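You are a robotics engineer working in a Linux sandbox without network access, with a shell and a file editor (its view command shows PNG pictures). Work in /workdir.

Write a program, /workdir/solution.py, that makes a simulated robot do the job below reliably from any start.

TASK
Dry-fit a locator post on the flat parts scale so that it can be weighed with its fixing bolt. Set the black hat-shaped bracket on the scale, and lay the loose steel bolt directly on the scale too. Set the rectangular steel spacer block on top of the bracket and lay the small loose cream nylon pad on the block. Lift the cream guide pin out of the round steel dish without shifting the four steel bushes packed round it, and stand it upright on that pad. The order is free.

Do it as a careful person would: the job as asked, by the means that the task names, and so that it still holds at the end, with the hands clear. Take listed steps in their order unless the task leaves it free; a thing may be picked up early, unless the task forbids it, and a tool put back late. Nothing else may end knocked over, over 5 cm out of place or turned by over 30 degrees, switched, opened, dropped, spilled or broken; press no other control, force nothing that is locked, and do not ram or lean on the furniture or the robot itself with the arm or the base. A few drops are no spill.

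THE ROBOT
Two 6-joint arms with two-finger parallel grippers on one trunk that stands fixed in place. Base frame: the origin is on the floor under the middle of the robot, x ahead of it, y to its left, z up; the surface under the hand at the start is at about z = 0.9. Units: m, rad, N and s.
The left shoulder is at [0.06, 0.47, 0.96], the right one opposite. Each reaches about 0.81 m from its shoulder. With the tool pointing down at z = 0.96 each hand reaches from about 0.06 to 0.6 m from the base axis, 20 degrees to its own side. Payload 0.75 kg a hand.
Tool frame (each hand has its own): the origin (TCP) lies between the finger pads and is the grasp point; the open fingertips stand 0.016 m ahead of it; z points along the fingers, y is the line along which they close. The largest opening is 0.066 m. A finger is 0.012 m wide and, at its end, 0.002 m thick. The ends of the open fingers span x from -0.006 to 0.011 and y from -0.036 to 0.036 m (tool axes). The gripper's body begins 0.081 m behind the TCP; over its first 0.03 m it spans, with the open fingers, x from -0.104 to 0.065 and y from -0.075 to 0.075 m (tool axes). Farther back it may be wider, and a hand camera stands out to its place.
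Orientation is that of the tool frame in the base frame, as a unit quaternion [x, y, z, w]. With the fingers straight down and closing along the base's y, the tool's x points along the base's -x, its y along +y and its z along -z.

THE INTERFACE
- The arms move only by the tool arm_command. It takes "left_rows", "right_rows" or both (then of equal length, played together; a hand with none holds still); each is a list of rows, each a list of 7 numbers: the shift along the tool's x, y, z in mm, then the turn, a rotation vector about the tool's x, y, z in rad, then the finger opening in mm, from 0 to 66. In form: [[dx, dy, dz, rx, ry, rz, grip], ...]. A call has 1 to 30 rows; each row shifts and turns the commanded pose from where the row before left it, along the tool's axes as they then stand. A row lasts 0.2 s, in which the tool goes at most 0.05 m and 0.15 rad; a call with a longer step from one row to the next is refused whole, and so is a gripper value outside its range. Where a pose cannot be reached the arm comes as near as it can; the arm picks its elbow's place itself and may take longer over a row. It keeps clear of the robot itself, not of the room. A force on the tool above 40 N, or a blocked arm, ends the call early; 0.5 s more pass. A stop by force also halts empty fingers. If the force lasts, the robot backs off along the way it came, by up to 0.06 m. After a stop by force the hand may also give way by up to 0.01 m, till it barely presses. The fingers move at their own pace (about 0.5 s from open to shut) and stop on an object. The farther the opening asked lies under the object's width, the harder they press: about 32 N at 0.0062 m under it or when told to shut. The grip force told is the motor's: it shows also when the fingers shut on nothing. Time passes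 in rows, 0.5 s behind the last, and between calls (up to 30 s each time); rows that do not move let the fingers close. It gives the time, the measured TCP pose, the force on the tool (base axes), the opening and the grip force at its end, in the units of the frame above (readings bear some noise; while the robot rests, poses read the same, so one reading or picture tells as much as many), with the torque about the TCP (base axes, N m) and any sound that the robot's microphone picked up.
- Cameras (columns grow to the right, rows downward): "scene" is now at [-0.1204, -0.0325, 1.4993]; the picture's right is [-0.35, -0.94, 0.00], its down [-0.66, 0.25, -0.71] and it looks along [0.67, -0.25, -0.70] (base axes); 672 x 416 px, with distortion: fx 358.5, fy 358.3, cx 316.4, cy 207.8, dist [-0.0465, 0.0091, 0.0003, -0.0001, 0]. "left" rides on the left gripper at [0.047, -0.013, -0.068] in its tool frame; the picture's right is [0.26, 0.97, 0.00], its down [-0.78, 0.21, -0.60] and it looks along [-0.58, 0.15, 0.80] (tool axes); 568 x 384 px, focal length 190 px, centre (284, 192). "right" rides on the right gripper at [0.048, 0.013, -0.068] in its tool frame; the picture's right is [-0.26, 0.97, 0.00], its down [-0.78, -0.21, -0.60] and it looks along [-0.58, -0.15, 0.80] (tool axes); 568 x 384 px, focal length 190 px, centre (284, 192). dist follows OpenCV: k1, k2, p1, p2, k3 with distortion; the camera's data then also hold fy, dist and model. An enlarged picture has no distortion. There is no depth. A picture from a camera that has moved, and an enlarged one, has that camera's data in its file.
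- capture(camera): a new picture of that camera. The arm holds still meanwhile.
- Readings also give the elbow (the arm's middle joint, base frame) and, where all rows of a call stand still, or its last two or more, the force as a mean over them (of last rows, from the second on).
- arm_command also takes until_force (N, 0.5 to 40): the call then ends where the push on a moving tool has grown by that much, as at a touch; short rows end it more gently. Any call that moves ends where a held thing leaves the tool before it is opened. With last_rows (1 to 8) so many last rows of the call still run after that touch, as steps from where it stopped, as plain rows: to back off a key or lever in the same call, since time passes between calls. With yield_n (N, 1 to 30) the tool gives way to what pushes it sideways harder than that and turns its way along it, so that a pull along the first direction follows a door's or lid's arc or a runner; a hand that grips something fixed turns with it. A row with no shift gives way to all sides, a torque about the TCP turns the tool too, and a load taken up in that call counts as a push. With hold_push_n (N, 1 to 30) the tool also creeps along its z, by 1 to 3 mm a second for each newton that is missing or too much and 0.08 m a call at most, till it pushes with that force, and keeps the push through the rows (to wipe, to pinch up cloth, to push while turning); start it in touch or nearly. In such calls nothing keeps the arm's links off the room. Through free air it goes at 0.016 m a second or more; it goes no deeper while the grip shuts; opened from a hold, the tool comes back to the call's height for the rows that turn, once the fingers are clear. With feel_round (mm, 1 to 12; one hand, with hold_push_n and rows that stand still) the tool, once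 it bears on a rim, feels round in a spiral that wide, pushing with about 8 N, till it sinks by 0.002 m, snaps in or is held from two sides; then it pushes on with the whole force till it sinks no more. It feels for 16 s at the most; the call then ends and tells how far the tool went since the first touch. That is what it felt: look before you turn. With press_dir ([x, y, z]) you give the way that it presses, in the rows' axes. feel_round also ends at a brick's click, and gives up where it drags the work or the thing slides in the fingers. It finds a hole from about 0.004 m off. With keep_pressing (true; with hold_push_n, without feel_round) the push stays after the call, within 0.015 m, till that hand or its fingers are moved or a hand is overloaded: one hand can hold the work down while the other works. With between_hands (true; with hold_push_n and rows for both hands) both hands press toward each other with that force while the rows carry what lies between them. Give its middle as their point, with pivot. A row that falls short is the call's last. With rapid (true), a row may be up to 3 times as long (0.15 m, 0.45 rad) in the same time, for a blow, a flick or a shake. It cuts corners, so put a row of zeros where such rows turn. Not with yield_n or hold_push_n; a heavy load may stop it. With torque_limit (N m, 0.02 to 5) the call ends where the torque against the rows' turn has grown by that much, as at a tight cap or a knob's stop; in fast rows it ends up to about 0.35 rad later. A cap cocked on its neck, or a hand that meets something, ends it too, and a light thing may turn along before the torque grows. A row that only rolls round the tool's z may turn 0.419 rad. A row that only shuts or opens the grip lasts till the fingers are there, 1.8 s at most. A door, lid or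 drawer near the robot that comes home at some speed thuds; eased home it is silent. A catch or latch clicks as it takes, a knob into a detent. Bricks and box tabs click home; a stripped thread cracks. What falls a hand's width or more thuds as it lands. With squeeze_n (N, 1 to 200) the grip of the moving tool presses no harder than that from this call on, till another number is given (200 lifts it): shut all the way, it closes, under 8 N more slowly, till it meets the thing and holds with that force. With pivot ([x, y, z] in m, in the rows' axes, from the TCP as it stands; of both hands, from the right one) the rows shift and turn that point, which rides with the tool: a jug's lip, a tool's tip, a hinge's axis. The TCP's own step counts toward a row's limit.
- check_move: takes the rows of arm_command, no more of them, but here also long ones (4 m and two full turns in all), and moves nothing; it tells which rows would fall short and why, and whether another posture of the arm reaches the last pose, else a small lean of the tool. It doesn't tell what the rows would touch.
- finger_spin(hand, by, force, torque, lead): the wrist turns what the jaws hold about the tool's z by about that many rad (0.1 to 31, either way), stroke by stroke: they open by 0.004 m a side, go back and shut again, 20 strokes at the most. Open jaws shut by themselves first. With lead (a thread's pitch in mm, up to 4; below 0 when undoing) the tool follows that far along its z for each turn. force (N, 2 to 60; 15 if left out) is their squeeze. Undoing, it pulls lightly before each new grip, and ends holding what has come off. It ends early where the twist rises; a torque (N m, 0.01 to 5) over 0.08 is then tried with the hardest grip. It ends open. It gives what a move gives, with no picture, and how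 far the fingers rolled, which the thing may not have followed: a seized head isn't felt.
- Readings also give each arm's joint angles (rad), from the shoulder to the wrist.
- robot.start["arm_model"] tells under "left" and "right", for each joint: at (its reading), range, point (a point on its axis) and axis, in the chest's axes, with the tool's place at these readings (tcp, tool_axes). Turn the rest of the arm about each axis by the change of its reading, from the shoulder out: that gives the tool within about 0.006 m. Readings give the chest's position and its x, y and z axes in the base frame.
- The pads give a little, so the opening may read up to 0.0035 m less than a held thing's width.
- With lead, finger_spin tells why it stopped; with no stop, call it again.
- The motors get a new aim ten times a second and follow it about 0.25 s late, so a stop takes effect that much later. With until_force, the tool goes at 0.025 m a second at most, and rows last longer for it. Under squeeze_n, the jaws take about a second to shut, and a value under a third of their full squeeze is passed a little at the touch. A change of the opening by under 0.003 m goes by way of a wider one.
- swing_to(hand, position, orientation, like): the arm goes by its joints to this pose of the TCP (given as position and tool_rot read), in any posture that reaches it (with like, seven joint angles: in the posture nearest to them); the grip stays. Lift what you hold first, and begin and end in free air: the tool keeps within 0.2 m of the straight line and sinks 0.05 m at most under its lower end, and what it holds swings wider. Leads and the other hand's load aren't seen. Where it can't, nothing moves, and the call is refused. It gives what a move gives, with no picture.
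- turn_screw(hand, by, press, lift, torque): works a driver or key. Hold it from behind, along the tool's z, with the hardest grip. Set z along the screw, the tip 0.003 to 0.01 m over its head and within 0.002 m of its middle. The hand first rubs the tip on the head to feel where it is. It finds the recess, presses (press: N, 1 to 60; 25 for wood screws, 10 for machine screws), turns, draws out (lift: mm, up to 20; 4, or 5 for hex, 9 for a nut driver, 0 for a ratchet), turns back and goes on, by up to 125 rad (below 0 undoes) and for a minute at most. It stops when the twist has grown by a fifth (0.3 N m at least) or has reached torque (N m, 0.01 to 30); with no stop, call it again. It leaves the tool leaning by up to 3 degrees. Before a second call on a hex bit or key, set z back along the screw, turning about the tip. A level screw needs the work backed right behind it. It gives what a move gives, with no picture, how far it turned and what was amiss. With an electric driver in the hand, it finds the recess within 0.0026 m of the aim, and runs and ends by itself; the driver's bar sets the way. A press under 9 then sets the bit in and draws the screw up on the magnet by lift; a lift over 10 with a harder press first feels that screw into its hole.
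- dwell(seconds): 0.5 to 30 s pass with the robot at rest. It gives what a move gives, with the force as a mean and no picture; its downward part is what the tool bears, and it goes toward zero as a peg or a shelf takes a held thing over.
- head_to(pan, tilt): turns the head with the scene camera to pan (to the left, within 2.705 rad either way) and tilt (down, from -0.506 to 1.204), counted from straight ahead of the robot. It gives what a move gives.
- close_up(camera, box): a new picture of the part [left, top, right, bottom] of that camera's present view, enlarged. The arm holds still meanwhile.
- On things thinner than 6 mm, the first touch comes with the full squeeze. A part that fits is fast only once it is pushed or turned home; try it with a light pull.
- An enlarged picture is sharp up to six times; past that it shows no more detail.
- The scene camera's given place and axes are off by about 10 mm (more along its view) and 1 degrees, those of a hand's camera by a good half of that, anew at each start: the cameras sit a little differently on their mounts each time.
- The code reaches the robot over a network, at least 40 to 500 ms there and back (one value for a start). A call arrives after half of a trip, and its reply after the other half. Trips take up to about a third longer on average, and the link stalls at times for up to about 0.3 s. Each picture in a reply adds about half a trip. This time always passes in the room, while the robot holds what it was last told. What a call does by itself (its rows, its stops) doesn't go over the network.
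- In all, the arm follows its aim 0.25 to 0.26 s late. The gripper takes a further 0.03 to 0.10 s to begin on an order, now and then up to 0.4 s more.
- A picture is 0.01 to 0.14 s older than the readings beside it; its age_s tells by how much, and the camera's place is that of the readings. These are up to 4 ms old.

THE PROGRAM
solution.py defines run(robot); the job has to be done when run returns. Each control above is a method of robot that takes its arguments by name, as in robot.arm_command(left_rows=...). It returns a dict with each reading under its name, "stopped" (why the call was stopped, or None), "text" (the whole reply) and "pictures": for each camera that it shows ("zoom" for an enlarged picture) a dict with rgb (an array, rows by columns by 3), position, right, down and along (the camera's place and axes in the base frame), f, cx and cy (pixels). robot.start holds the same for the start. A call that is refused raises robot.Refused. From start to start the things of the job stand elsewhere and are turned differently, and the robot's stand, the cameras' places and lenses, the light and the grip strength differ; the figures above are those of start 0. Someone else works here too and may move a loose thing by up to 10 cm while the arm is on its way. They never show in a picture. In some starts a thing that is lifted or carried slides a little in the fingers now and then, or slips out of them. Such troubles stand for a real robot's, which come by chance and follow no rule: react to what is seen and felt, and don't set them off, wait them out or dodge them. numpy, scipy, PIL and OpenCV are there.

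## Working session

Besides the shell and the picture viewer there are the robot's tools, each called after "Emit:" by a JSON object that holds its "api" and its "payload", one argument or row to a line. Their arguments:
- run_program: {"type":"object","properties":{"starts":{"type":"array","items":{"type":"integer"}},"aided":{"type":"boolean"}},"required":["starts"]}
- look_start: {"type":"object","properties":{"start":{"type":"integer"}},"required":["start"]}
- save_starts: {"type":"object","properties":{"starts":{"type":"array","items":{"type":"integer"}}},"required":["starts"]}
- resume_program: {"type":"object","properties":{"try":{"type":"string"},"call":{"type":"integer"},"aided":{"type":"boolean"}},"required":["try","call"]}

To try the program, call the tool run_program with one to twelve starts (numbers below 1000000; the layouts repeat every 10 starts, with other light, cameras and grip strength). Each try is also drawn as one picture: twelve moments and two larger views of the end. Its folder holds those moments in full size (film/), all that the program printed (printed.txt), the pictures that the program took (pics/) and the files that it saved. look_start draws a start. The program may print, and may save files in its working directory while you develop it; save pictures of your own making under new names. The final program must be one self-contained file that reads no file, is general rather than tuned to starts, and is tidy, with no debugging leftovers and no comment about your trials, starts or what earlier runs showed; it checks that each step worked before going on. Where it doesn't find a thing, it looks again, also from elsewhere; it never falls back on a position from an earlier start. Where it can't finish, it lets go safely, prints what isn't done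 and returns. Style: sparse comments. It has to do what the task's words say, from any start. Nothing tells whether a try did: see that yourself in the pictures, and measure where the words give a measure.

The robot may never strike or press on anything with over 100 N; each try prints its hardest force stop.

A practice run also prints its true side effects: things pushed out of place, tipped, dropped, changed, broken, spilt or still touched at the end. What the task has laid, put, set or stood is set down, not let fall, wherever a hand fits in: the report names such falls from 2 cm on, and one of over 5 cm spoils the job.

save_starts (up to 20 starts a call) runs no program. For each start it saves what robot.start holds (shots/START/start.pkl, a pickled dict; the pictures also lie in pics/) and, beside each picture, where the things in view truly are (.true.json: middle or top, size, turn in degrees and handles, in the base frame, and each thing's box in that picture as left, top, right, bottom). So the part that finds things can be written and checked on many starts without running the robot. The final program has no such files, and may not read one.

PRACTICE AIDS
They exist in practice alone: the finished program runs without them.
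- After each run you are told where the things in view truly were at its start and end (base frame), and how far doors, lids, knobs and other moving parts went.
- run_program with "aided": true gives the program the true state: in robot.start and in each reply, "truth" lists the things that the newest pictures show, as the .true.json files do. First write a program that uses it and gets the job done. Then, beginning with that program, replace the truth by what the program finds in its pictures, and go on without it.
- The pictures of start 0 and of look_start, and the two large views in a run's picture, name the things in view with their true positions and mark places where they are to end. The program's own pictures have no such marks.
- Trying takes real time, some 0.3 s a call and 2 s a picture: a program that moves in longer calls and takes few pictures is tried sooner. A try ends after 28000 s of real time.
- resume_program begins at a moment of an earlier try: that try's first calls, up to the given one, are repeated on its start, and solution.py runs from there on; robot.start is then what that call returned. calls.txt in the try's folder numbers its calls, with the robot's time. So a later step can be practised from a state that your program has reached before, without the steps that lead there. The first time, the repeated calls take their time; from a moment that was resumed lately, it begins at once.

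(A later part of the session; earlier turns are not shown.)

Emit:
{"api": "run_program", "payload": {
  "starts": [80,82,83,84,85,86,87,88,89],
  "aided": true
}}

```text
start 80: the program ran to its end; ended at 631 s after 229 calls; force stops 0; side effects: none; picture: runs/022_start80/film.png
truly, at the start (base frame, m): black hat bracket middle [0.371, -0.284, 0.911], turned 108.0 degrees; parts scale pan top [0.44, -0.05, 0.918], turned 90.0 degrees; bolt middle [0.34, -0.407, 0.909], turned 107.0 degrees; low steel spacer block middle [0.484, -0.18, 0.908], turned 117.0 degrees; spare nylon rest pad middle [0.584, -0.251, 0.907], turned -162.0 degrees; nylon guide pin middle [0.468, 0.15, 0.969], turned 90.0 degrees; steel spacer bush middle [0.468, 0.188, 0.929], turned 90.0 degrees; steel spacer bush middle [0.468, 0.112, 0.929], turned 90.0 degrees; steel spacer bush middle [0.43, 0.15, 0.929], turned 90.0 degrees; steel spacer bush middle [0.506, 0.15, 0.929], turned 90.0 degrees; measuring jug middle [0.44, -0.58, 0.972], turned 120.0 degrees; parts scale middle [0.458, -0.05, 0.909], turned 90.0 degrees; steel parts dish middle [0.468, 0.15, 0.921], turned 90.0 degrees
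truly, at the end (base frame, m): black hat bracket middle [0.439, -0.06, 0.929], turned 1.0 degrees; parts scale pan top [0.44, -0.05, 0.918], turned 90.0 degrees; bolt middle [0.411, 0.002, 0.927], turned -1.0 degrees; low steel spacer block middle [0.44, -0.06, 0.948], turned 1.0 degrees; spare nylon rest pad middle [0.44, -0.059, 0.963], turned -90.0 degrees; nylon guide pin middle [0.44, -0.06, 1.025], turned 105.0 degrees; steel spacer bush middle [0.468, 0.188, 0.929], turned 90.0 degrees; steel spacer bush middle [0.468, 0.112, 0.929], turned 90.0 degrees; steel spacer bush middle [0.43, 0.15, 0.929], turned 90.0 degrees; steel spacer bush middle [0.506, 0.15, 0.929], turned 90.0 degrees; measuring jug middle [0.44, -0.58, 0.972], turned 120.0 degrees
truly, parts that move: parts scale tare button slides from 0 (shut) to 2 (open) mm: -0 at the start, -0 to -0 on the way, -0 at the end
the bolt is not where it was
calls 230 real 1236 {'head_to': 37, 'capture': 101, 'close_up': 92, 'arm_command': 592} ['[103] TROUBLE the bolt is not where it was']

start 82: the program ran to its end; ended at 563 s after 210 calls; force stops 0; side effects: none; picture: runs/022_start82/film.png
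truly, at the start (base frame, m): black hat bracket middle [0.453, -0.41, 0.911], turned -179.0 degrees; parts scale pan top [0.384, -0.05, 0.918], turned 90.0 degrees; bolt middle [0.312, -0.256, 0.909], turned -89.0 degrees; low steel spacer block middle [0.396, -0.21, 0.908], turned -120.0 degrees; spare nylon rest pad middle [0.534, -0.285, 0.907], turned 110.0 degrees; nylon guide pin middle [0.412, 0.15, 0.969], turned 90.0 degrees; steel spacer bush middle [0.412, 0.188, 0.929], turned 90.0 degrees; steel spacer bush middle [0.412, 0.112, 0.929], turned 90.0 degrees; steel spacer bush middle [0.374, 0.15, 0.929], turned 90.0 degrees; steel spacer bush middle [0.45, 0.15, 0.929], turned 90.0 degrees; parts scale middle [0.402, -0.05, 0.909], turned 90.0 degrees; measuring jug middle [0.44, -0.58, 0.972], turned 120.0 degrees; parts scale tare button middle [0.488, 0.005, 0.919], slid to -0.0 (shut 0.0, open 0.002); steel parts dish middle [0.412, 0.15, 0.921], turned 90.0 degrees
truly, at the end (base frame, m): black hat bracket middle [0.386, -0.04, 0.929], turned 0.0 degrees; parts scale pan top [0.384, -0.05, 0.918], turned 90.0 degrees; bolt middle [0.387, -0.098, 0.927], turned 179.0 degrees; low steel spacer block middle [0.387, -0.037, 0.948], turned 90.0 degrees; spare nylon rest pad middle [0.388, -0.039, 0.963], turned -179.0 degrees; nylon guide pin middle [0.386, -0.038, 1.025], turned 136.0 degrees; steel spacer bush middle [0.412, 0.188, 0.929], turned 90.0 degrees; steel spacer bush middle [0.412, 0.112, 0.929], turned 90.0 degrees; steel spacer bush middle [0.374, 0.15, 0.929], turned 90.0 degrees; steel spacer bush middle [0.45, 0.15, 0.929], turned 90.0 degrees; measuring jug middle [0.44, -0.58, 0.972], turned 120.0 degrees; lid middle [0.46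, -0.85, 1.16], turned 110.0 degrees; steel parts dish middle [0.412, 0.15, 0.921], turned 90.0 degrees
truly, parts that move: parts scale tare button slides from 0 (shut) to 2 (open) mm: -0 at the start, -0 to -0 on the way, -0 at the end
the bracket has shifted
injected
injected
calls 211 real 987 {'capture': 101, 'close_up': 53, 'arm_command': 584} ['[22] TROUBLE the bracket has shifted', '[56] TROUBLE injected', '[58] TROUBLE injected', "[59] TROUBLE the right arm stopped: stopped in row 22 (right hand): the force on the tool changed by as much as was asked; the commanded pose now lies on the row's line, as far along as the tool got"]

start 83: the program ran to its end; ended at 1732 s after 439 calls; force stops 0; side effects: guide pin tipped; picture: runs/022_start83/film.png
truly, at the start (base frame, m): black hat bracket middle [0.551, -0.357, 0.911], turned -1.0 degrees; parts scale pan top [0.492, -0.115, 0.918], turned 90.0 degrees; bolt middle [0.346, -0.339, 0.909], turned -104.0 degrees; low steel spacer block middle [0.49, -0.253, 0.908], turned 166.0 degrees; spare nylon rest pad middle [0.611, -0.266, 0.907], turned 167.0 degrees; nylon guide pin middle [0.52, 0.085, 0.969], turned 90.0 degrees; steel spacer bush middle [0.52, 0.123, 0.929], turned 90.0 degrees; steel spacer bush middle [0.52, 0.047, 0.929], turned 90.0 degrees; steel spacer bush middle [0.482, 0.085, 0.929], turned 90.0 degrees; measuring jug middle [0.44, -0.53, 0.972], turned 120.0 degrees; parts scale middle [0.51, -0.115, 0.909], turned 90.0 degrees; steel parts dish middle [0.52, 0.085, 0.921], turned 90.0 degrees
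truly, at the end (base frame, m): black hat bracket middle [0.458, -0.094, 0.929], turned 88.0 degrees; parts scale pan top [0.492, -0.115, 0.918], turned 90.0 degrees; bolt middle [0.523, -0.144, 0.927], turned -91.0 degrees; low steel spacer block middle [0.457, -0.094, 0.948], turned 89.0 degrees; spare nylon rest pad middle [0.458, -0.098, 0.963], turned 169.0 degrees; nylon guide pin middle [0.494, -0.047, 0.935], turned 22.0 degrees; steel spacer bush middle [0.52, 0.123, 0.929], turned 90.0 degrees; steel spacer bush middle [0.52, 0.047, 0.929], turned 90.0 degrees; steel spacer bush middle [0.482, 0.085, 0.929], turned 90.0 degrees; steel spacer bush middle [0.558, 0.085, 0.929], turned 90.0 degrees; measuring jug middle [0.44, -0.53, 0.972], turned 120.0 degrees; lid middle [0.46, -0.8, 1.16], turned 110.0 degrees; deionised water jug middle [0.46, -0.8, 1.034], turned 110.0 degrees
truly, parts that move: parts scale tare button slides from 0 (shut) to 2 (open) mm: -0 at the start, -0 to -0 on the way, -0 at the end
injected drop
no grip brings the pin to its place
the left arm stopped: stopped in row 16 (left hand): the held thing left the tool; the commanded pose is now the measured one
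no grip brings the pin to its place
the pin is not where it was
no grip brings the pin to its place
the pin is not where it was
the pin has shifted
not done: the pin is not on the pad
calls 440 real 3755 {'swing_to': 5, 'head_to': 42, 'capture': 98, 'close_up': 966, 'arm_command': 850} ['[122] TROUBLE injected drop', '[141] TROUBLE no grip brings the pin to its place', '[171] TROUBLE the left arm stopped: stopped in row 16 (left hand): the held thing left the tool; the commanded pose is now the measured one', '[202] TROUBLE no grip brings the pin to its place', '[247] TROUBLE the pin is not where it was', '[289] TROUBLE no grip brings the pin to its place', '[338] TROUBLE the pin is not where it was', '[384] TROUBLE the pin has shifted']

start 84: the program ran to its end; ended at 662 s after 213 calls; force stops 0; side effects: guide pin tipped; rest pad tipped; guide pin was dropped, not set down; picture: runs/022_start84/film.png
truly, at the start (base frame, m): black hat bracket middle [0.545, -0.284, 0.911], turned -129.0 degrees; parts scale pan top [0.421, -0.05, 0.918], turned 90.0 degrees; bolt middle [0.315, -0.381, 0.909], turned 112.0 degrees; low steel spacer block middle [0.396, -0.254, 0.908], turned -86.0 degrees; spare nylon rest pad middle [0.546, -0.185, 0.907], turned -179.0 degrees; nylon guide pin middle [0.449, 0.15, 0.969], turned 90.0 degrees; steel spacer bush middle [0.449, 0.188, 0.929], turned 90.0 degrees; steel spacer bush middle [0.449, 0.112, 0.929], turned 90.0 degrees; steel spacer bush middle [0.411, 0.15, 0.929], turned 90.0 degrees; steel spacer bush middle [0.487, 0.15, 0.929], turned 90.0 degrees; measuring jug middle [0.44, -0.58, 0.972], turned 120.0 degrees; parts scale middle [0.439, -0.05, 0.909], turned 90.0 degrees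; steel parts dish middle [0.449, 0.15, 0.921], turned 90.0 degrees; parts scale tare button middle [0.525, 0.005, 0.919], slid to -0.0 (shut 0.0, open 0.002)
truly, at the end (base frame, m): black hat bracket middle [0.421, -0.039, 0.929], turned -180.0 degrees; parts scale pan top [0.421, -0.05, 0.918], turned 90.0 degrees; bolt middle [0.402, -0.099, 0.927], turned 179.0 degrees; low steel spacer block middle [0.421, -0.038, 0.948], turned 0.0 degrees; spare nylon rest pad middle [0.422, 0.001, 0.941], turned -58.0 degrees; nylon guide pin middle [0.422, 0.066, 0.954], turned 102.0 degrees; steel spacer bush middle [0.449, 0.188, 0.929], turned 90.0 degrees; steel spacer bush middle [0.449, 0.112, 0.929], turned 90.0 degrees; steel spacer bush middle [0.411, 0.15, 0.929], turned 90.0 degrees; steel spacer bush middle [0.487, 0.15, 0.929], turned 90.0 degrees; measuring jug middle [0.44, -0.58, 0.972], turned 120.0 degrees; lid middle [0.46, -0.85, 1.16], turned 110.0 degrees
truly, parts that move: parts scale tare button slides from 0 (shut) to 2 (open) mm: -0 at the start, -0 to -0 on the way, -0 at the end
injected drop
the pad has shifted
the pad is not where it was
the pad has shifted
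the pad has shifted
the pad has shifted
the pad is not where it was
the pad has shifted
not done: the pad is not on the block
not done: the pin is not on the pad
calls 214 real 1419 {'capture': 54, 'close_up': 262, 'arm_command': 481} ['[121] TROUBLE injected drop', '[146] TROUBLE the pad has shifted', '[152] TROUBLE the pad is not where it was', '[171] TROUBLE the pad has shifted', '[176] TROUBLE the pad has shifted', '[179] TROUBLE the pad has shifted', '[188] TROUBLE the pad is not where it was', '[206] TROUBLE the pad has shifted']

start 85: the program ran to its end; ended at 416 s after 165 calls; force stops 0; side effects: none; picture: runs/022_start85/film.png
truly, at the start (base frame, m): black hat bracket middle [0.556, -0.382, 0.911], turned 134.0 degrees; parts scale pan top [0.492, -0.099, 0.918], turned 90.0 degrees; bolt middle [0.386, -0.403, 0.909], turned 66.0 degrees; low steel spacer block middle [0.479, -0.289, 0.908], turned 83.0 degrees; spare nylon rest pad middle [0.565, -0.279, 0.907], turned 130.0 degrees; nylon guide pin middle [0.52, 0.101, 0.969], turned 90.0 degrees; steel spacer bush middle [0.52, 0.139, 0.929], turned 90.0 degrees; steel spacer bush middle [0.52, 0.063, 0.929], turned 90.0 degrees; steel spacer bush middle [0.482, 0.101, 0.929], turned 90.0 degrees; measuring jug middle [0.44, -0.58, 0.972], turned 120.0 degrees; parts scale middle [0.51, -0.099, 0.909], turned 90.0 degrees
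truly, at the end (base frame, m): black hat bracket middle [0.483, -0.069, 0.929], turned -180.0 degrees; parts scale pan top [0.492, -0.099, 0.918], turned 90.0 degrees; bolt middle [0.471, -0.148, 0.927], turned -1.0 degrees; low steel spacer block middle [0.485, -0.07, 0.948], turned -180.0 degrees; spare nylon rest pad middle [0.486, -0.07, 0.963], turned 180.0 degrees; nylon guide pin middle [0.484, -0.074, 1.025], turned -77.0 degrees; steel spacer bush middle [0.52, 0.139, 0.929], turned 90.0 degrees; steel spacer bush middle [0.52, 0.063, 0.929], turned 90.0 degrees; steel spacer bush middle [0.482, 0.101, 0.929], turned 90.0 degrees; steel spacer bush middle [0.558, 0.101, 0.929], turned 90.0 degrees; measuring jug middle [0.44, -0.58, 0.972], turned 120.0 degrees; lid middle [0.46, -0.85, 1.16], turned 110.0 degrees
truly, parts that move: parts scale tare button slides from 0 (shut) to 2 (open) mm: -0 at the start, -0 to -0 on the way, -0 at the end
injected drop
calls 166 real 811 {'capture': 61, 'close_up': 58, 'arm_command': 417} ['[123] TROUBLE injected drop']

start 86: the program ran to its end; ended at 311 s after 137 calls; force stops 3, the hardest at 40 N; side effects: none; picture: runs/022_start86/film.png
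truly, at the start (base frame, m): black hat bracket middle [0.485, -0.346, 0.911], turned 31.0 degrees; parts scale pan top [0.492, -0.091, 0.918], turned 90.0 degrees; bolt middle [0.396, -0.374, 0.909], turned -102.0 degrees; low steel spacer block middle [0.346, -0.19, 0.908], turned -131.0 degrees; spare nylon rest pad middle [0.71, -0.234, 0.907], turned -178.0 degrees; nylon guide pin middle [0.52, 0.109, 0.969], turned 90.0 degrees; steel spacer bush middle [0.52, 0.147, 0.929], turned 90.0 degrees; steel spacer bush middle [0.52, 0.071, 0.929], turned 90.0 degrees; steel spacer bush middle [0.482, 0.109, 0.929], turned 90.0 degrees; steel spacer bush middle [0.558, 0.109, 0.929], turned 90.0 degrees; steel parts dish middle [0.52, 0.109, 0.921], turned 90.0 degrees; measuring jug middle [0.44, -0.58, 0.972], turned 120.0 degrees; parts scale middle [0.51, -0.091, 0.909], turned 90.0 degrees; parts scale tare button middle [0.596, -0.036, 0.919], slid to -0.0 (shut 0.0, open 0.002)
truly, at the end (base frame, m): black hat bracket middle [0.482, -0.059, 0.929], turned 1.0 degrees; parts scale pan top [0.492, -0.091, 0.918], turned 90.0 degrees; bolt middle [0.474, -0.129, 0.927], turned 179.0 degrees; low steel spacer block middle [0.484, -0.06, 0.948], turned -89.0 degrees; spare nylon rest pad middle [0.712, -0.222, 0.907], turned -179.0 degrees; nylon guide pin middle [0.52, 0.109, 0.969], turned 90.0 degrees; steel spacer bush middle [0.52, 0.147, 0.929], turned 90.0 degrees; steel spacer bush middle [0.52, 0.071, 0.929], turned 90.0 degrees; steel spacer bush middle [0.482, 0.109, 0.929], turned 90.0 degrees; steel spacer bush middle [0.558, 0.109, 0.929], turned 90.0 degrees; parts scale tare button middle [0.596, -0.036, 0.919], slid to -0.0 (shut 0.0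, open 0.002); parts scale middle [0.51, -0.091, 0.909], turned 90.0 degrees; steel parts dish middle [0.52, 0.109, 0.921], turned 90.0 degrees; measuring jug middle [0.44, -0.58, 0.972], turned 120.0 degrees
truly, parts that move: parts scale tare button slides from 0 (shut) to 2 (open) mm: -0 at the start, -0 to -0 on the way, -0 at the end
mmanded pose is now the measured one
the right arm stopped: stopped in row 7 (right hand): the force on the tool passed its limit at 40 N (the readings are from after the stop); the commanded pose is now the measured one
the right hand finds no clear way
the right hand finds no clear way
the right hand finds no clear way
the right hand finds no clear way
the right hand finds no clear way
the right hand finds no clear way
the right hand finds no clear way
the right hand finds no clear way
the right hand finds no clear way
the right hand finds no clear way
the right hand finds no clear way
the right hand finds no clear way
the right hand finds no clear way
the right hand finds no clear way
not done: the pad is not on the block
not done: the pin is not on the pad
calls 138 real 670 {'swing_to': 6, 'capture': 39, 'close_up': 53, 'arm_command': 276} ['[31] TROUBLE injected drop', '[55] TROUBLE the bracket has shifted', '[129] TROUBLE the right arm stopped: stopped in row 17 (right hand): the force on the tool passed its limit at 40 N (the readings are from after the stop); the commanded pose is now the measured one', '[130] TROUBLE the right arm stopped: stopped in row 5 (right hand): the force on the tool passed its limit at 40 N (the readings are from after the stop); the commanded pose is now the measured one', '[133] TROUBLE the right arm stopped: stopped in row 7 (right hand): the force on the tool passed its limit at 40 N (the readings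 are from after the stop); the commanded pose is now the measured one', "[134] TROUBLE the right arm stopped: stopped in row 28 (right hand): the force on the tool changed by as much as was asked; the commanded pose now lies on the row's line, as far along as the tool got", '[137] TROUBLE the right hand finds no clear way', '[137] TROUBLE the right hand finds no clear way', '[137] TROUBLE the right hand finds no clear way', '[137] TROUBLE the right hand finds no clear way', '[137] TROUBLE the right hand finds no clear way', '[137] TROUBLE the right hand finds no clear way', '[137] TROUBLE the right hand finds no clear way', '[137] TROUBLE the right hand finds no clear way', '[137] TROUBLE the right hand finds no clear way', '[137] TROUBLE the right hand finds no clear way', '[137] TROUBLE the right hand finds no clear way', '[137] TROUBLE the right hand finds no clear way', '[137] TROUBLE the right hand finds no clear way', '[137] TROUBLE the right hand finds no clear way', '[137] TROUBLE the right hand finds no clear way']

start 87: the program ran to its end; ended at 398 s after 168 calls; force stops 0; side effects: none; picture: runs/022_start87/film.png
truly, at the start (base frame, m): black hat bracket middle [0.469, -0.323, 0.911], turned 96.0 degrees; parts scale pan top [0.423, -0.05, 0.918], turned 90.0 degrees; bolt middle [0.372, -0.365, 0.909], turned -147.0 degrees; low steel spacer block middle [0.534, -0.209, 0.908], turned 10.0 degrees; spare nylon rest pad middle [0.617, -0.204, 0.907], turned 133.0 degrees; nylon guide pin middle [0.451, 0.15, 0.969], turned 90.0 degrees; steel spacer bush middle [0.451, 0.188, 0.929], turned 90.0 degrees; steel spacer bush middle [0.451, 0.112, 0.929], turned 90.0 degrees; steel spacer bush middle [0.413, 0.15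, 0.929], turned 90.0 degrees; steel spacer bush middle [0.489, 0.15, 0.929], turned 90.0 degrees; measuring jug middle [0.44, -0.58, 0.972], turned 120.0 degrees; parts scale middle [0.441, -0.05, 0.909], turned 90.0 degrees; steel parts dish middle [0.451, 0.15, 0.921], turned 90.0 degrees; parts scale tare button middle [0.527, 0.005, 0.919], slid to -0.0 (shut 0.0, open 0.002)
truly, at the end (base frame, m): black hat bracket middle [0.423, -0.041, 0.929], turned 0.0 degrees; parts scale pan top [0.423, -0.05, 0.918], turned 90.0 degrees; bolt middle [0.402, -0.101, 0.927], turned 179.0 degrees; low steel spacer block middle [0.425, -0.039, 0.948], turned 90.0 degrees; spare nylon rest pad middle [0.423, -0.038, 0.963], turned 89.0 degrees; nylon guide pin middle [0.427, -0.04, 1.025], turned 30.0 degrees; steel spacer bush middle [0.451, 0.188, 0.929], turned 90.0 degrees; steel spacer bush middle [0.451, 0.112, 0.929], turned 90.0 degrees; steel spacer bush middle [0.413, 0.15, 0.929], turned 90.0 degrees; steel spacer bush middle [0.489, 0.15, 0.929], turned 90.0 degrees; measuring jug middle [0.44, -0.58, 0.972], turned 120.0 degrees; lid middle [0.46, -0.85, 1.16], turned 110.0 degrees
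truly, parts that move: parts scale tare button slides from 0 (shut) to 2 (open) mm: -0 at the start, -0 to -0 on the way, -0 at the end
injected drop
the pad has shifted
calls 169 real 794 {'swing_to': 5, 'capture': 56, 'close_up': 73, 'arm_command': 376} ['[71] TROUBLE injected drop', '[112] TROUBLE the pad has shifted']

start 88: the program ran to its end; ended at 444 s after 192 calls; force stops 0; side effects: rest pad tipped; picture: runs/022_start88/film.png
truly, at the start (base frame, m): black hat bracket middle [0.5, -0.203, 0.911], turned 107.0 degrees; parts scale pan top [0.455, -0.05, 0.918], turned 90.0 degrees; bolt middle [0.317, -0.327, 0.909], turned 26.0 degrees; low steel spacer block middle [0.45, -0.344, 0.908], turned -16.0 degrees; spare nylon rest pad middle [0.631, -0.252, 0.907], turned -20.0 degrees; nylon guide pin middle [0.483, 0.15, 0.969], turned 90.0 degrees; steel spacer bush middle [0.483, 0.188, 0.929], turned 90.0 degrees; steel spacer bush middle [0.483, 0.112, 0.929], turned 90.0 degrees; steel spacer bush middle [0.445, 0.15, 0.929], turned 90.0 degrees; steel spacer bush middle [0.521, 0.15, 0.929], turned 90.0 degrees; parts scale middle [0.473, -0.05, 0.909], turned 90.0 degrees; measuring jug middle [0.44, -0.58, 0.972], turned 120.0 degrees; steel parts dish middle [0.483, 0.15, 0.921], turned 90.0 degrees; parts scale tare button middle [0.559, 0.005, 0.919], slid to -0.0 (shut 0.0, open 0.002)
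truly, at the end (base frame, m): black hat bracket middle [0.444, -0.059, 0.929], turned 0.0 degrees; parts scale pan top [0.455, -0.05, 0.918], turned 90.0 degrees; bolt middle [0.424, 0.001, 0.925], turned -6.0 degrees; low steel spacer block middle [0.447, -0.057, 0.948], turned 89.0 degrees; spare nylon rest pad middle [0.448, -0.053, 0.963], turned 177.0 degrees; nylon guide pin middle [0.449, -0.057, 1.025], turned 46.0 degrees; steel spacer bush middle [0.483, 0.188, 0.929], turned 90.0 degrees; steel spacer bush middle [0.483, 0.112, 0.929], turned 90.0 degrees; steel spacer bush middle [0.445, 0.15, 0.929], turned 90.0 degrees; steel spacer bush middle [0.521, 0.15, 0.929], turned 90.0 degrees; measuring jug middle [0.44, -0.58, 0.972], turned 120.0 degrees; lid middle [0.46, -0.85, 1.16], turned 110.0 degrees
truly, parts that move: parts scale tare button slides from 0 (shut) to 2 (open) mm: -0 at the start, -0 to -0 on the way, -0 at the end
the right arm stopped: stopped in row 10 (right hand): the held thing left the tool; the commanded pose is now the measured one
injected drop
calls 193 real 967 {'capture': 58, 'close_up': 86, 'arm_command': 450} ['[46] TROUBLE the right arm stopped: stopped in row 10 (right hand): the held thing left the tool; the commanded pose is now the measured one', '[118] TROUBLE injected drop']

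start 89: the program ran to its end; ended at 368 s after 163 calls; force stops 0; side effects: none; picture: runs/022_start89/film.png
truly, at the start (base frame, m): black hat bracket middle [0.534, -0.399, 0.911], turned 88.0 degrees; parts scale pan top [0.437, -0.05, 0.918], turned 90.0 degrees; bolt middle [0.306, -0.385, 0.909], turned -138.0 degrees; low steel spacer block middle [0.338, -0.261, 0.908], turned -89.0 degrees; spare nylon rest pad middle [0.547, -0.24, 0.907], turned -169.0 degrees; nylon guide pin middle [0.465, 0.15, 0.969], turned 90.0 degrees; steel spacer bush middle [0.465, 0.188, 0.929], turned 90.0 degrees; steel spacer bush middle [0.465, 0.112, 0.929], turned 90.0 degrees; steel spacer bush middle [0.427, 0.15, 0.929], turned 90.0 degrees; steel spacer bush middle [0.503, 0.15, 0.929], turned 90.0 degrees; measuring jug middle [0.44, -0.58, 0.972], turned 120.0 degrees; parts scale middle [0.455, -0.05, 0.909], turned 90.0 degrees; steel parts dish middle [0.465, 0.15, 0.921], turned 90.0 degrees
truly, at the end (base frame, m): black hat bracket middle [0.418, -0.061, 0.929], turned -90.0 degrees; parts scale pan top [0.437, -0.05, 0.918], turned 90.0 degrees; bolt middle [0.489, -0.079, 0.927], turned -91.0 degrees; low steel spacer block middle [0.419, -0.06, 0.948], turned -1.0 degrees; spare nylon rest pad middle [0.419, -0.058, 0.963], turned 89.0 degrees; nylon guide pin middle [0.419, -0.061, 1.025], turned 118.0 degrees; steel spacer bush middle [0.465, 0.188, 0.929], turned 90.0 degrees; steel spacer bush middle [0.465, 0.112, 0.929], turned 90.0 degrees; steel spacer bush middle [0.426, 0.15, 0.929], turned 89.0 degrees; steel spacer bush middle [0.503, 0.15, 0.929], turned 90.0 degrees; measuring jug middle [0.44, -0.58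, 0.972], turned 120.0 degrees; lid middle [0.46, -0.85, 1.16], turned 110.0 degrees
truly, parts that move: parts scale tare button slides from 0 (shut) to 2 (open) mm: -0 at the start, -0 to -0 on the way, -0 at the end
injected drop
calls 164 real 620 {'capture': 58, 'close_up': 35, 'arm_command': 356} ['[121] TROUBLE injected drop']
```

```bash
cd /workdir; awk -F'[][]' '$2>=113' runs/022_start86/trace.txt | sed -E 's/ (scale|dish|other post|bolt|bracket|block|pin) [01]\.[0-9]+(\[[^]]*\])?//g; s/ +/ /g' | cut -c1-200 | uniq | head -40; ls runs/022_start86/pics | grep png | tail -8 | tr '\n' ' '; ls runs/022_start86/film; sed -n '118,137p' runs/022_start86/calls.txt | tr '\n' ';'
```

```text
[113] drive right 9mm miss [-0.1 0.4 3.1] q [ 0.4 -5.7 0.7 -0.1 -1.8 -4.5] F [3.6 5.4 1.2]
[114] drive right 4mm miss [2.2 0. 3.6] q [ 0.8 -3.7 -0.4 -13.8 -5.8 -1.3] F [ 8.5 11.6 3. ]
[115] see right inhand[ 0.1 -0. 1. ][0. 2.4 0.2] | tool moved [-0. 0.1 -0.2][ 0. -0. -0.]
[116] fingers (0.061399999999999996,) 0.0614 0.0
[117] drive right 55mm miss [ 0.5 -0.4 -3.1] q [ -0.9 -0.9 12.1 -2. -11. 1.1] F [ 8.2 12.1 2.4]
[118] see right post 0.73 | tool moved [-0.1 0.2 0.4][ 0. -0. 0.]
[118] plan pad right cost 4.7 (4.7) w 0.06 [ 710.8 -224.1 917. ] pitch 46 yaw 3 -> [481.3 -53. 973.4] pitch 46 yaw 1
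[119] drive right 275mm miss [ 0.4 -0.9 -0.7] q [-1.5 -0.9 5.2 -2.6 -6.2 -0.5] F [-13. -6.5 -6.8]
[120] fingers (0.066,) 0.0661 0.2
[121] see right post 0.83 pad 0.96[ 6.1 10.4 -0.1] | tool moved [-0.4 1.4 1.1][ 0.1 0.2 -0.2]
[122] drive right 54mm miss [ 1.2 -0.4 2.3] q [ -1.2 2.3 -11.7 3.3 7.9 -5.5] F [-1. -1.3 -1.4]
[123] see right post 0.77 pad 0.94[ 6.5 10. 0.1] | tool moved [ 0.1 -0.2 0.3][-0.1 0.1 -0. ]
[124] drive right 24mm miss [0.4 0.2 1.5] q [ 0.9 -2.1 1.7 -6.6 -3.7 6.5] F [10.2 4.6 -0.8]
[125] see right post 0.80 pad 0.93[ 6.6 10. 0.5] | tool moved [-0.1 -0.1 -0. ][-0.1 0.1 0. ]
[126] fingers (0.0,) 0.0589 30.1
[127] drive right 40mm miss [-1.2 -0.3 -5.2] q [-0.2 3.5 5.5 3.6 1.7 -1.4] F [ 9.9 4.6 -0.7]
[128] see right post 0.87 pad 0.93[ 6.2 9.5 -0.2] inhand[ 0.3 -0. -0.2][-0.2 -0.6 -0. ] | tool moved [0.2 0. 0. ][-0. -0. 0.]
[128] plan pad right cost 0.0 (0.0) w 0.0589 [ 708.2 -224.8 952.9] pitch 46 yaw 3 -> [487.9 -59.6 974.5] pitch 45 yaw -269
[129] TROUBLE the right arm stopped: stopped in row 17 (right hand): the force on the tool passed its limit at 40 N (the readings are from after the stop); the commanded pose is now the measured one
[129] drive right 285mm miss [ 219.1 -171.7 -18.8] q [ -122.4 278.3 -463.1 -1090.1 -161.2 1797.5] F [14.2 6.8 5.4]
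[130] TROUBLE the right arm stopped: stopped in row 5 (right hand): the force on the tool passed its limit at 40 N (the readings are from after the stop); the commanded pose is now the measured one
[132] fingers (0.0,) 0.0589 29.8
[133] TROUBLE the right arm stopped: stopped in row 7 (right hand): the force on the tool passed its limit at 40 N (the readings are from after the stop); the commanded pose is now the measured one
[133] drive right 41mm miss [ 7.3 4.9 -38.2] q [ 0.4 36. 55.9 -3.2 -78.5 28.4] F [2.8 1.2 1.4]
[134] TROUBLE the right arm stopped: stopped in row 28 (right hand): the force on the tool changed by as much as was asked; the commanded pose now lies on the row's line, as far along as the tool got
[135] fingers (0.0809,) 0.0661 0.0
[137] TROUBLE the right hand finds no clear way
133_right.png 136_right.png 140_right.png 144_right.png 147_right.png 149_right.png 152_right.png 155_right.png 00_0s.png
01_21s.png
02_36s.png
03_55s.png
04_74s.png
05_118s.png
06_134s.png
07_164s.png
08_200s.png
09_239s.png
10_269s.png
11_311s.png
118 268.9 s capture;119 276.4 s arm_command;120 277.4 s arm_command;121 277.5 s capture;122 281.5 s arm_command;123 281.5 s capture;124 284.8 s arm_command;125 284.8 s capture;126 286.2 s arm_command;127 290.2 s arm_command;128 290.5 s capture;129 295.8 s arm_command;130 297.6 s arm_command;131 298.5 s swing_to;132 299.4 s arm_command;133 301.4 s arm_command;134 307.6 s arm_command;135 308.8 s arm_command;136 310.4 s arm_command;137 311.2 s swing_to;
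```

View /workdir/runs/022_start86/film.png

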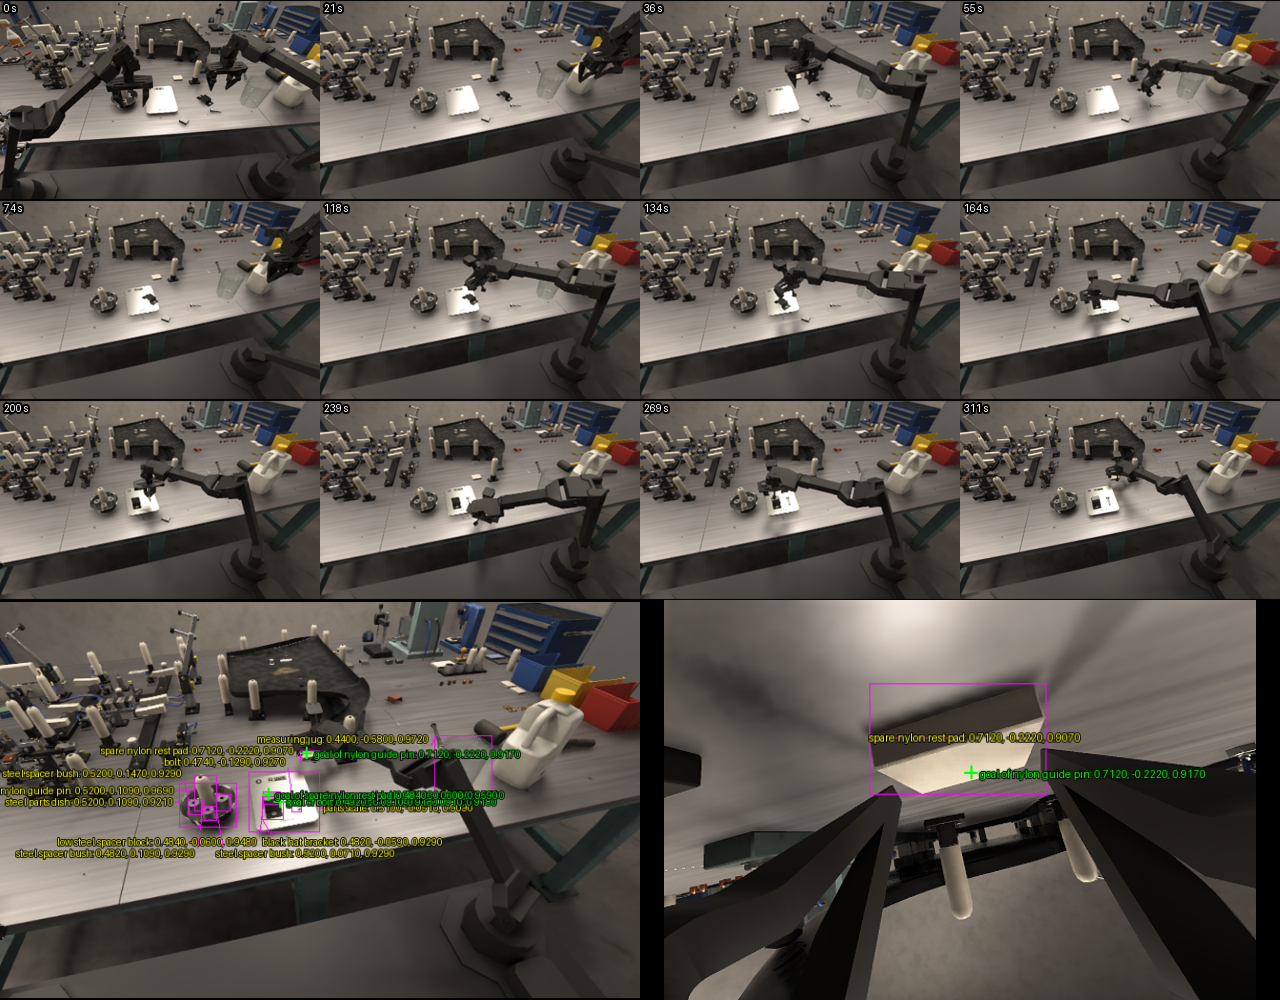

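```bash
cd /workdir && wc -l src/*.py && ls runs | tail -20 && cat dev/build.sh
```

```text
  337 src/a_geometry.py
  278 src/b_vision.py
   54 src/c_filter.py
  147 src/d_arm.py
  235 src/e_world.py
  171 src/f_search.py
  230 src/g_plan.py
  303 src/h_job.py
 1755 total
019_start67
019_start68
019_start69
019_start70
019_start71
019_start72
019_start73
019_start74
019_start75
020_start71
021_start71
022_start80
022_start82
022_start83
022_start84
022_start85
022_start86
022_start87
022_start88
022_start89
#!/bin/bash
cd /workdir
case "$1" in final) cat src/*.py;; faults) cat src/*.py dev/hooks.py dev/faults.py;; *) cat src/*.py dev/hooks.py;; esac > solution.py
python3 -m py_compile solution.py && wc -l solution.py
```

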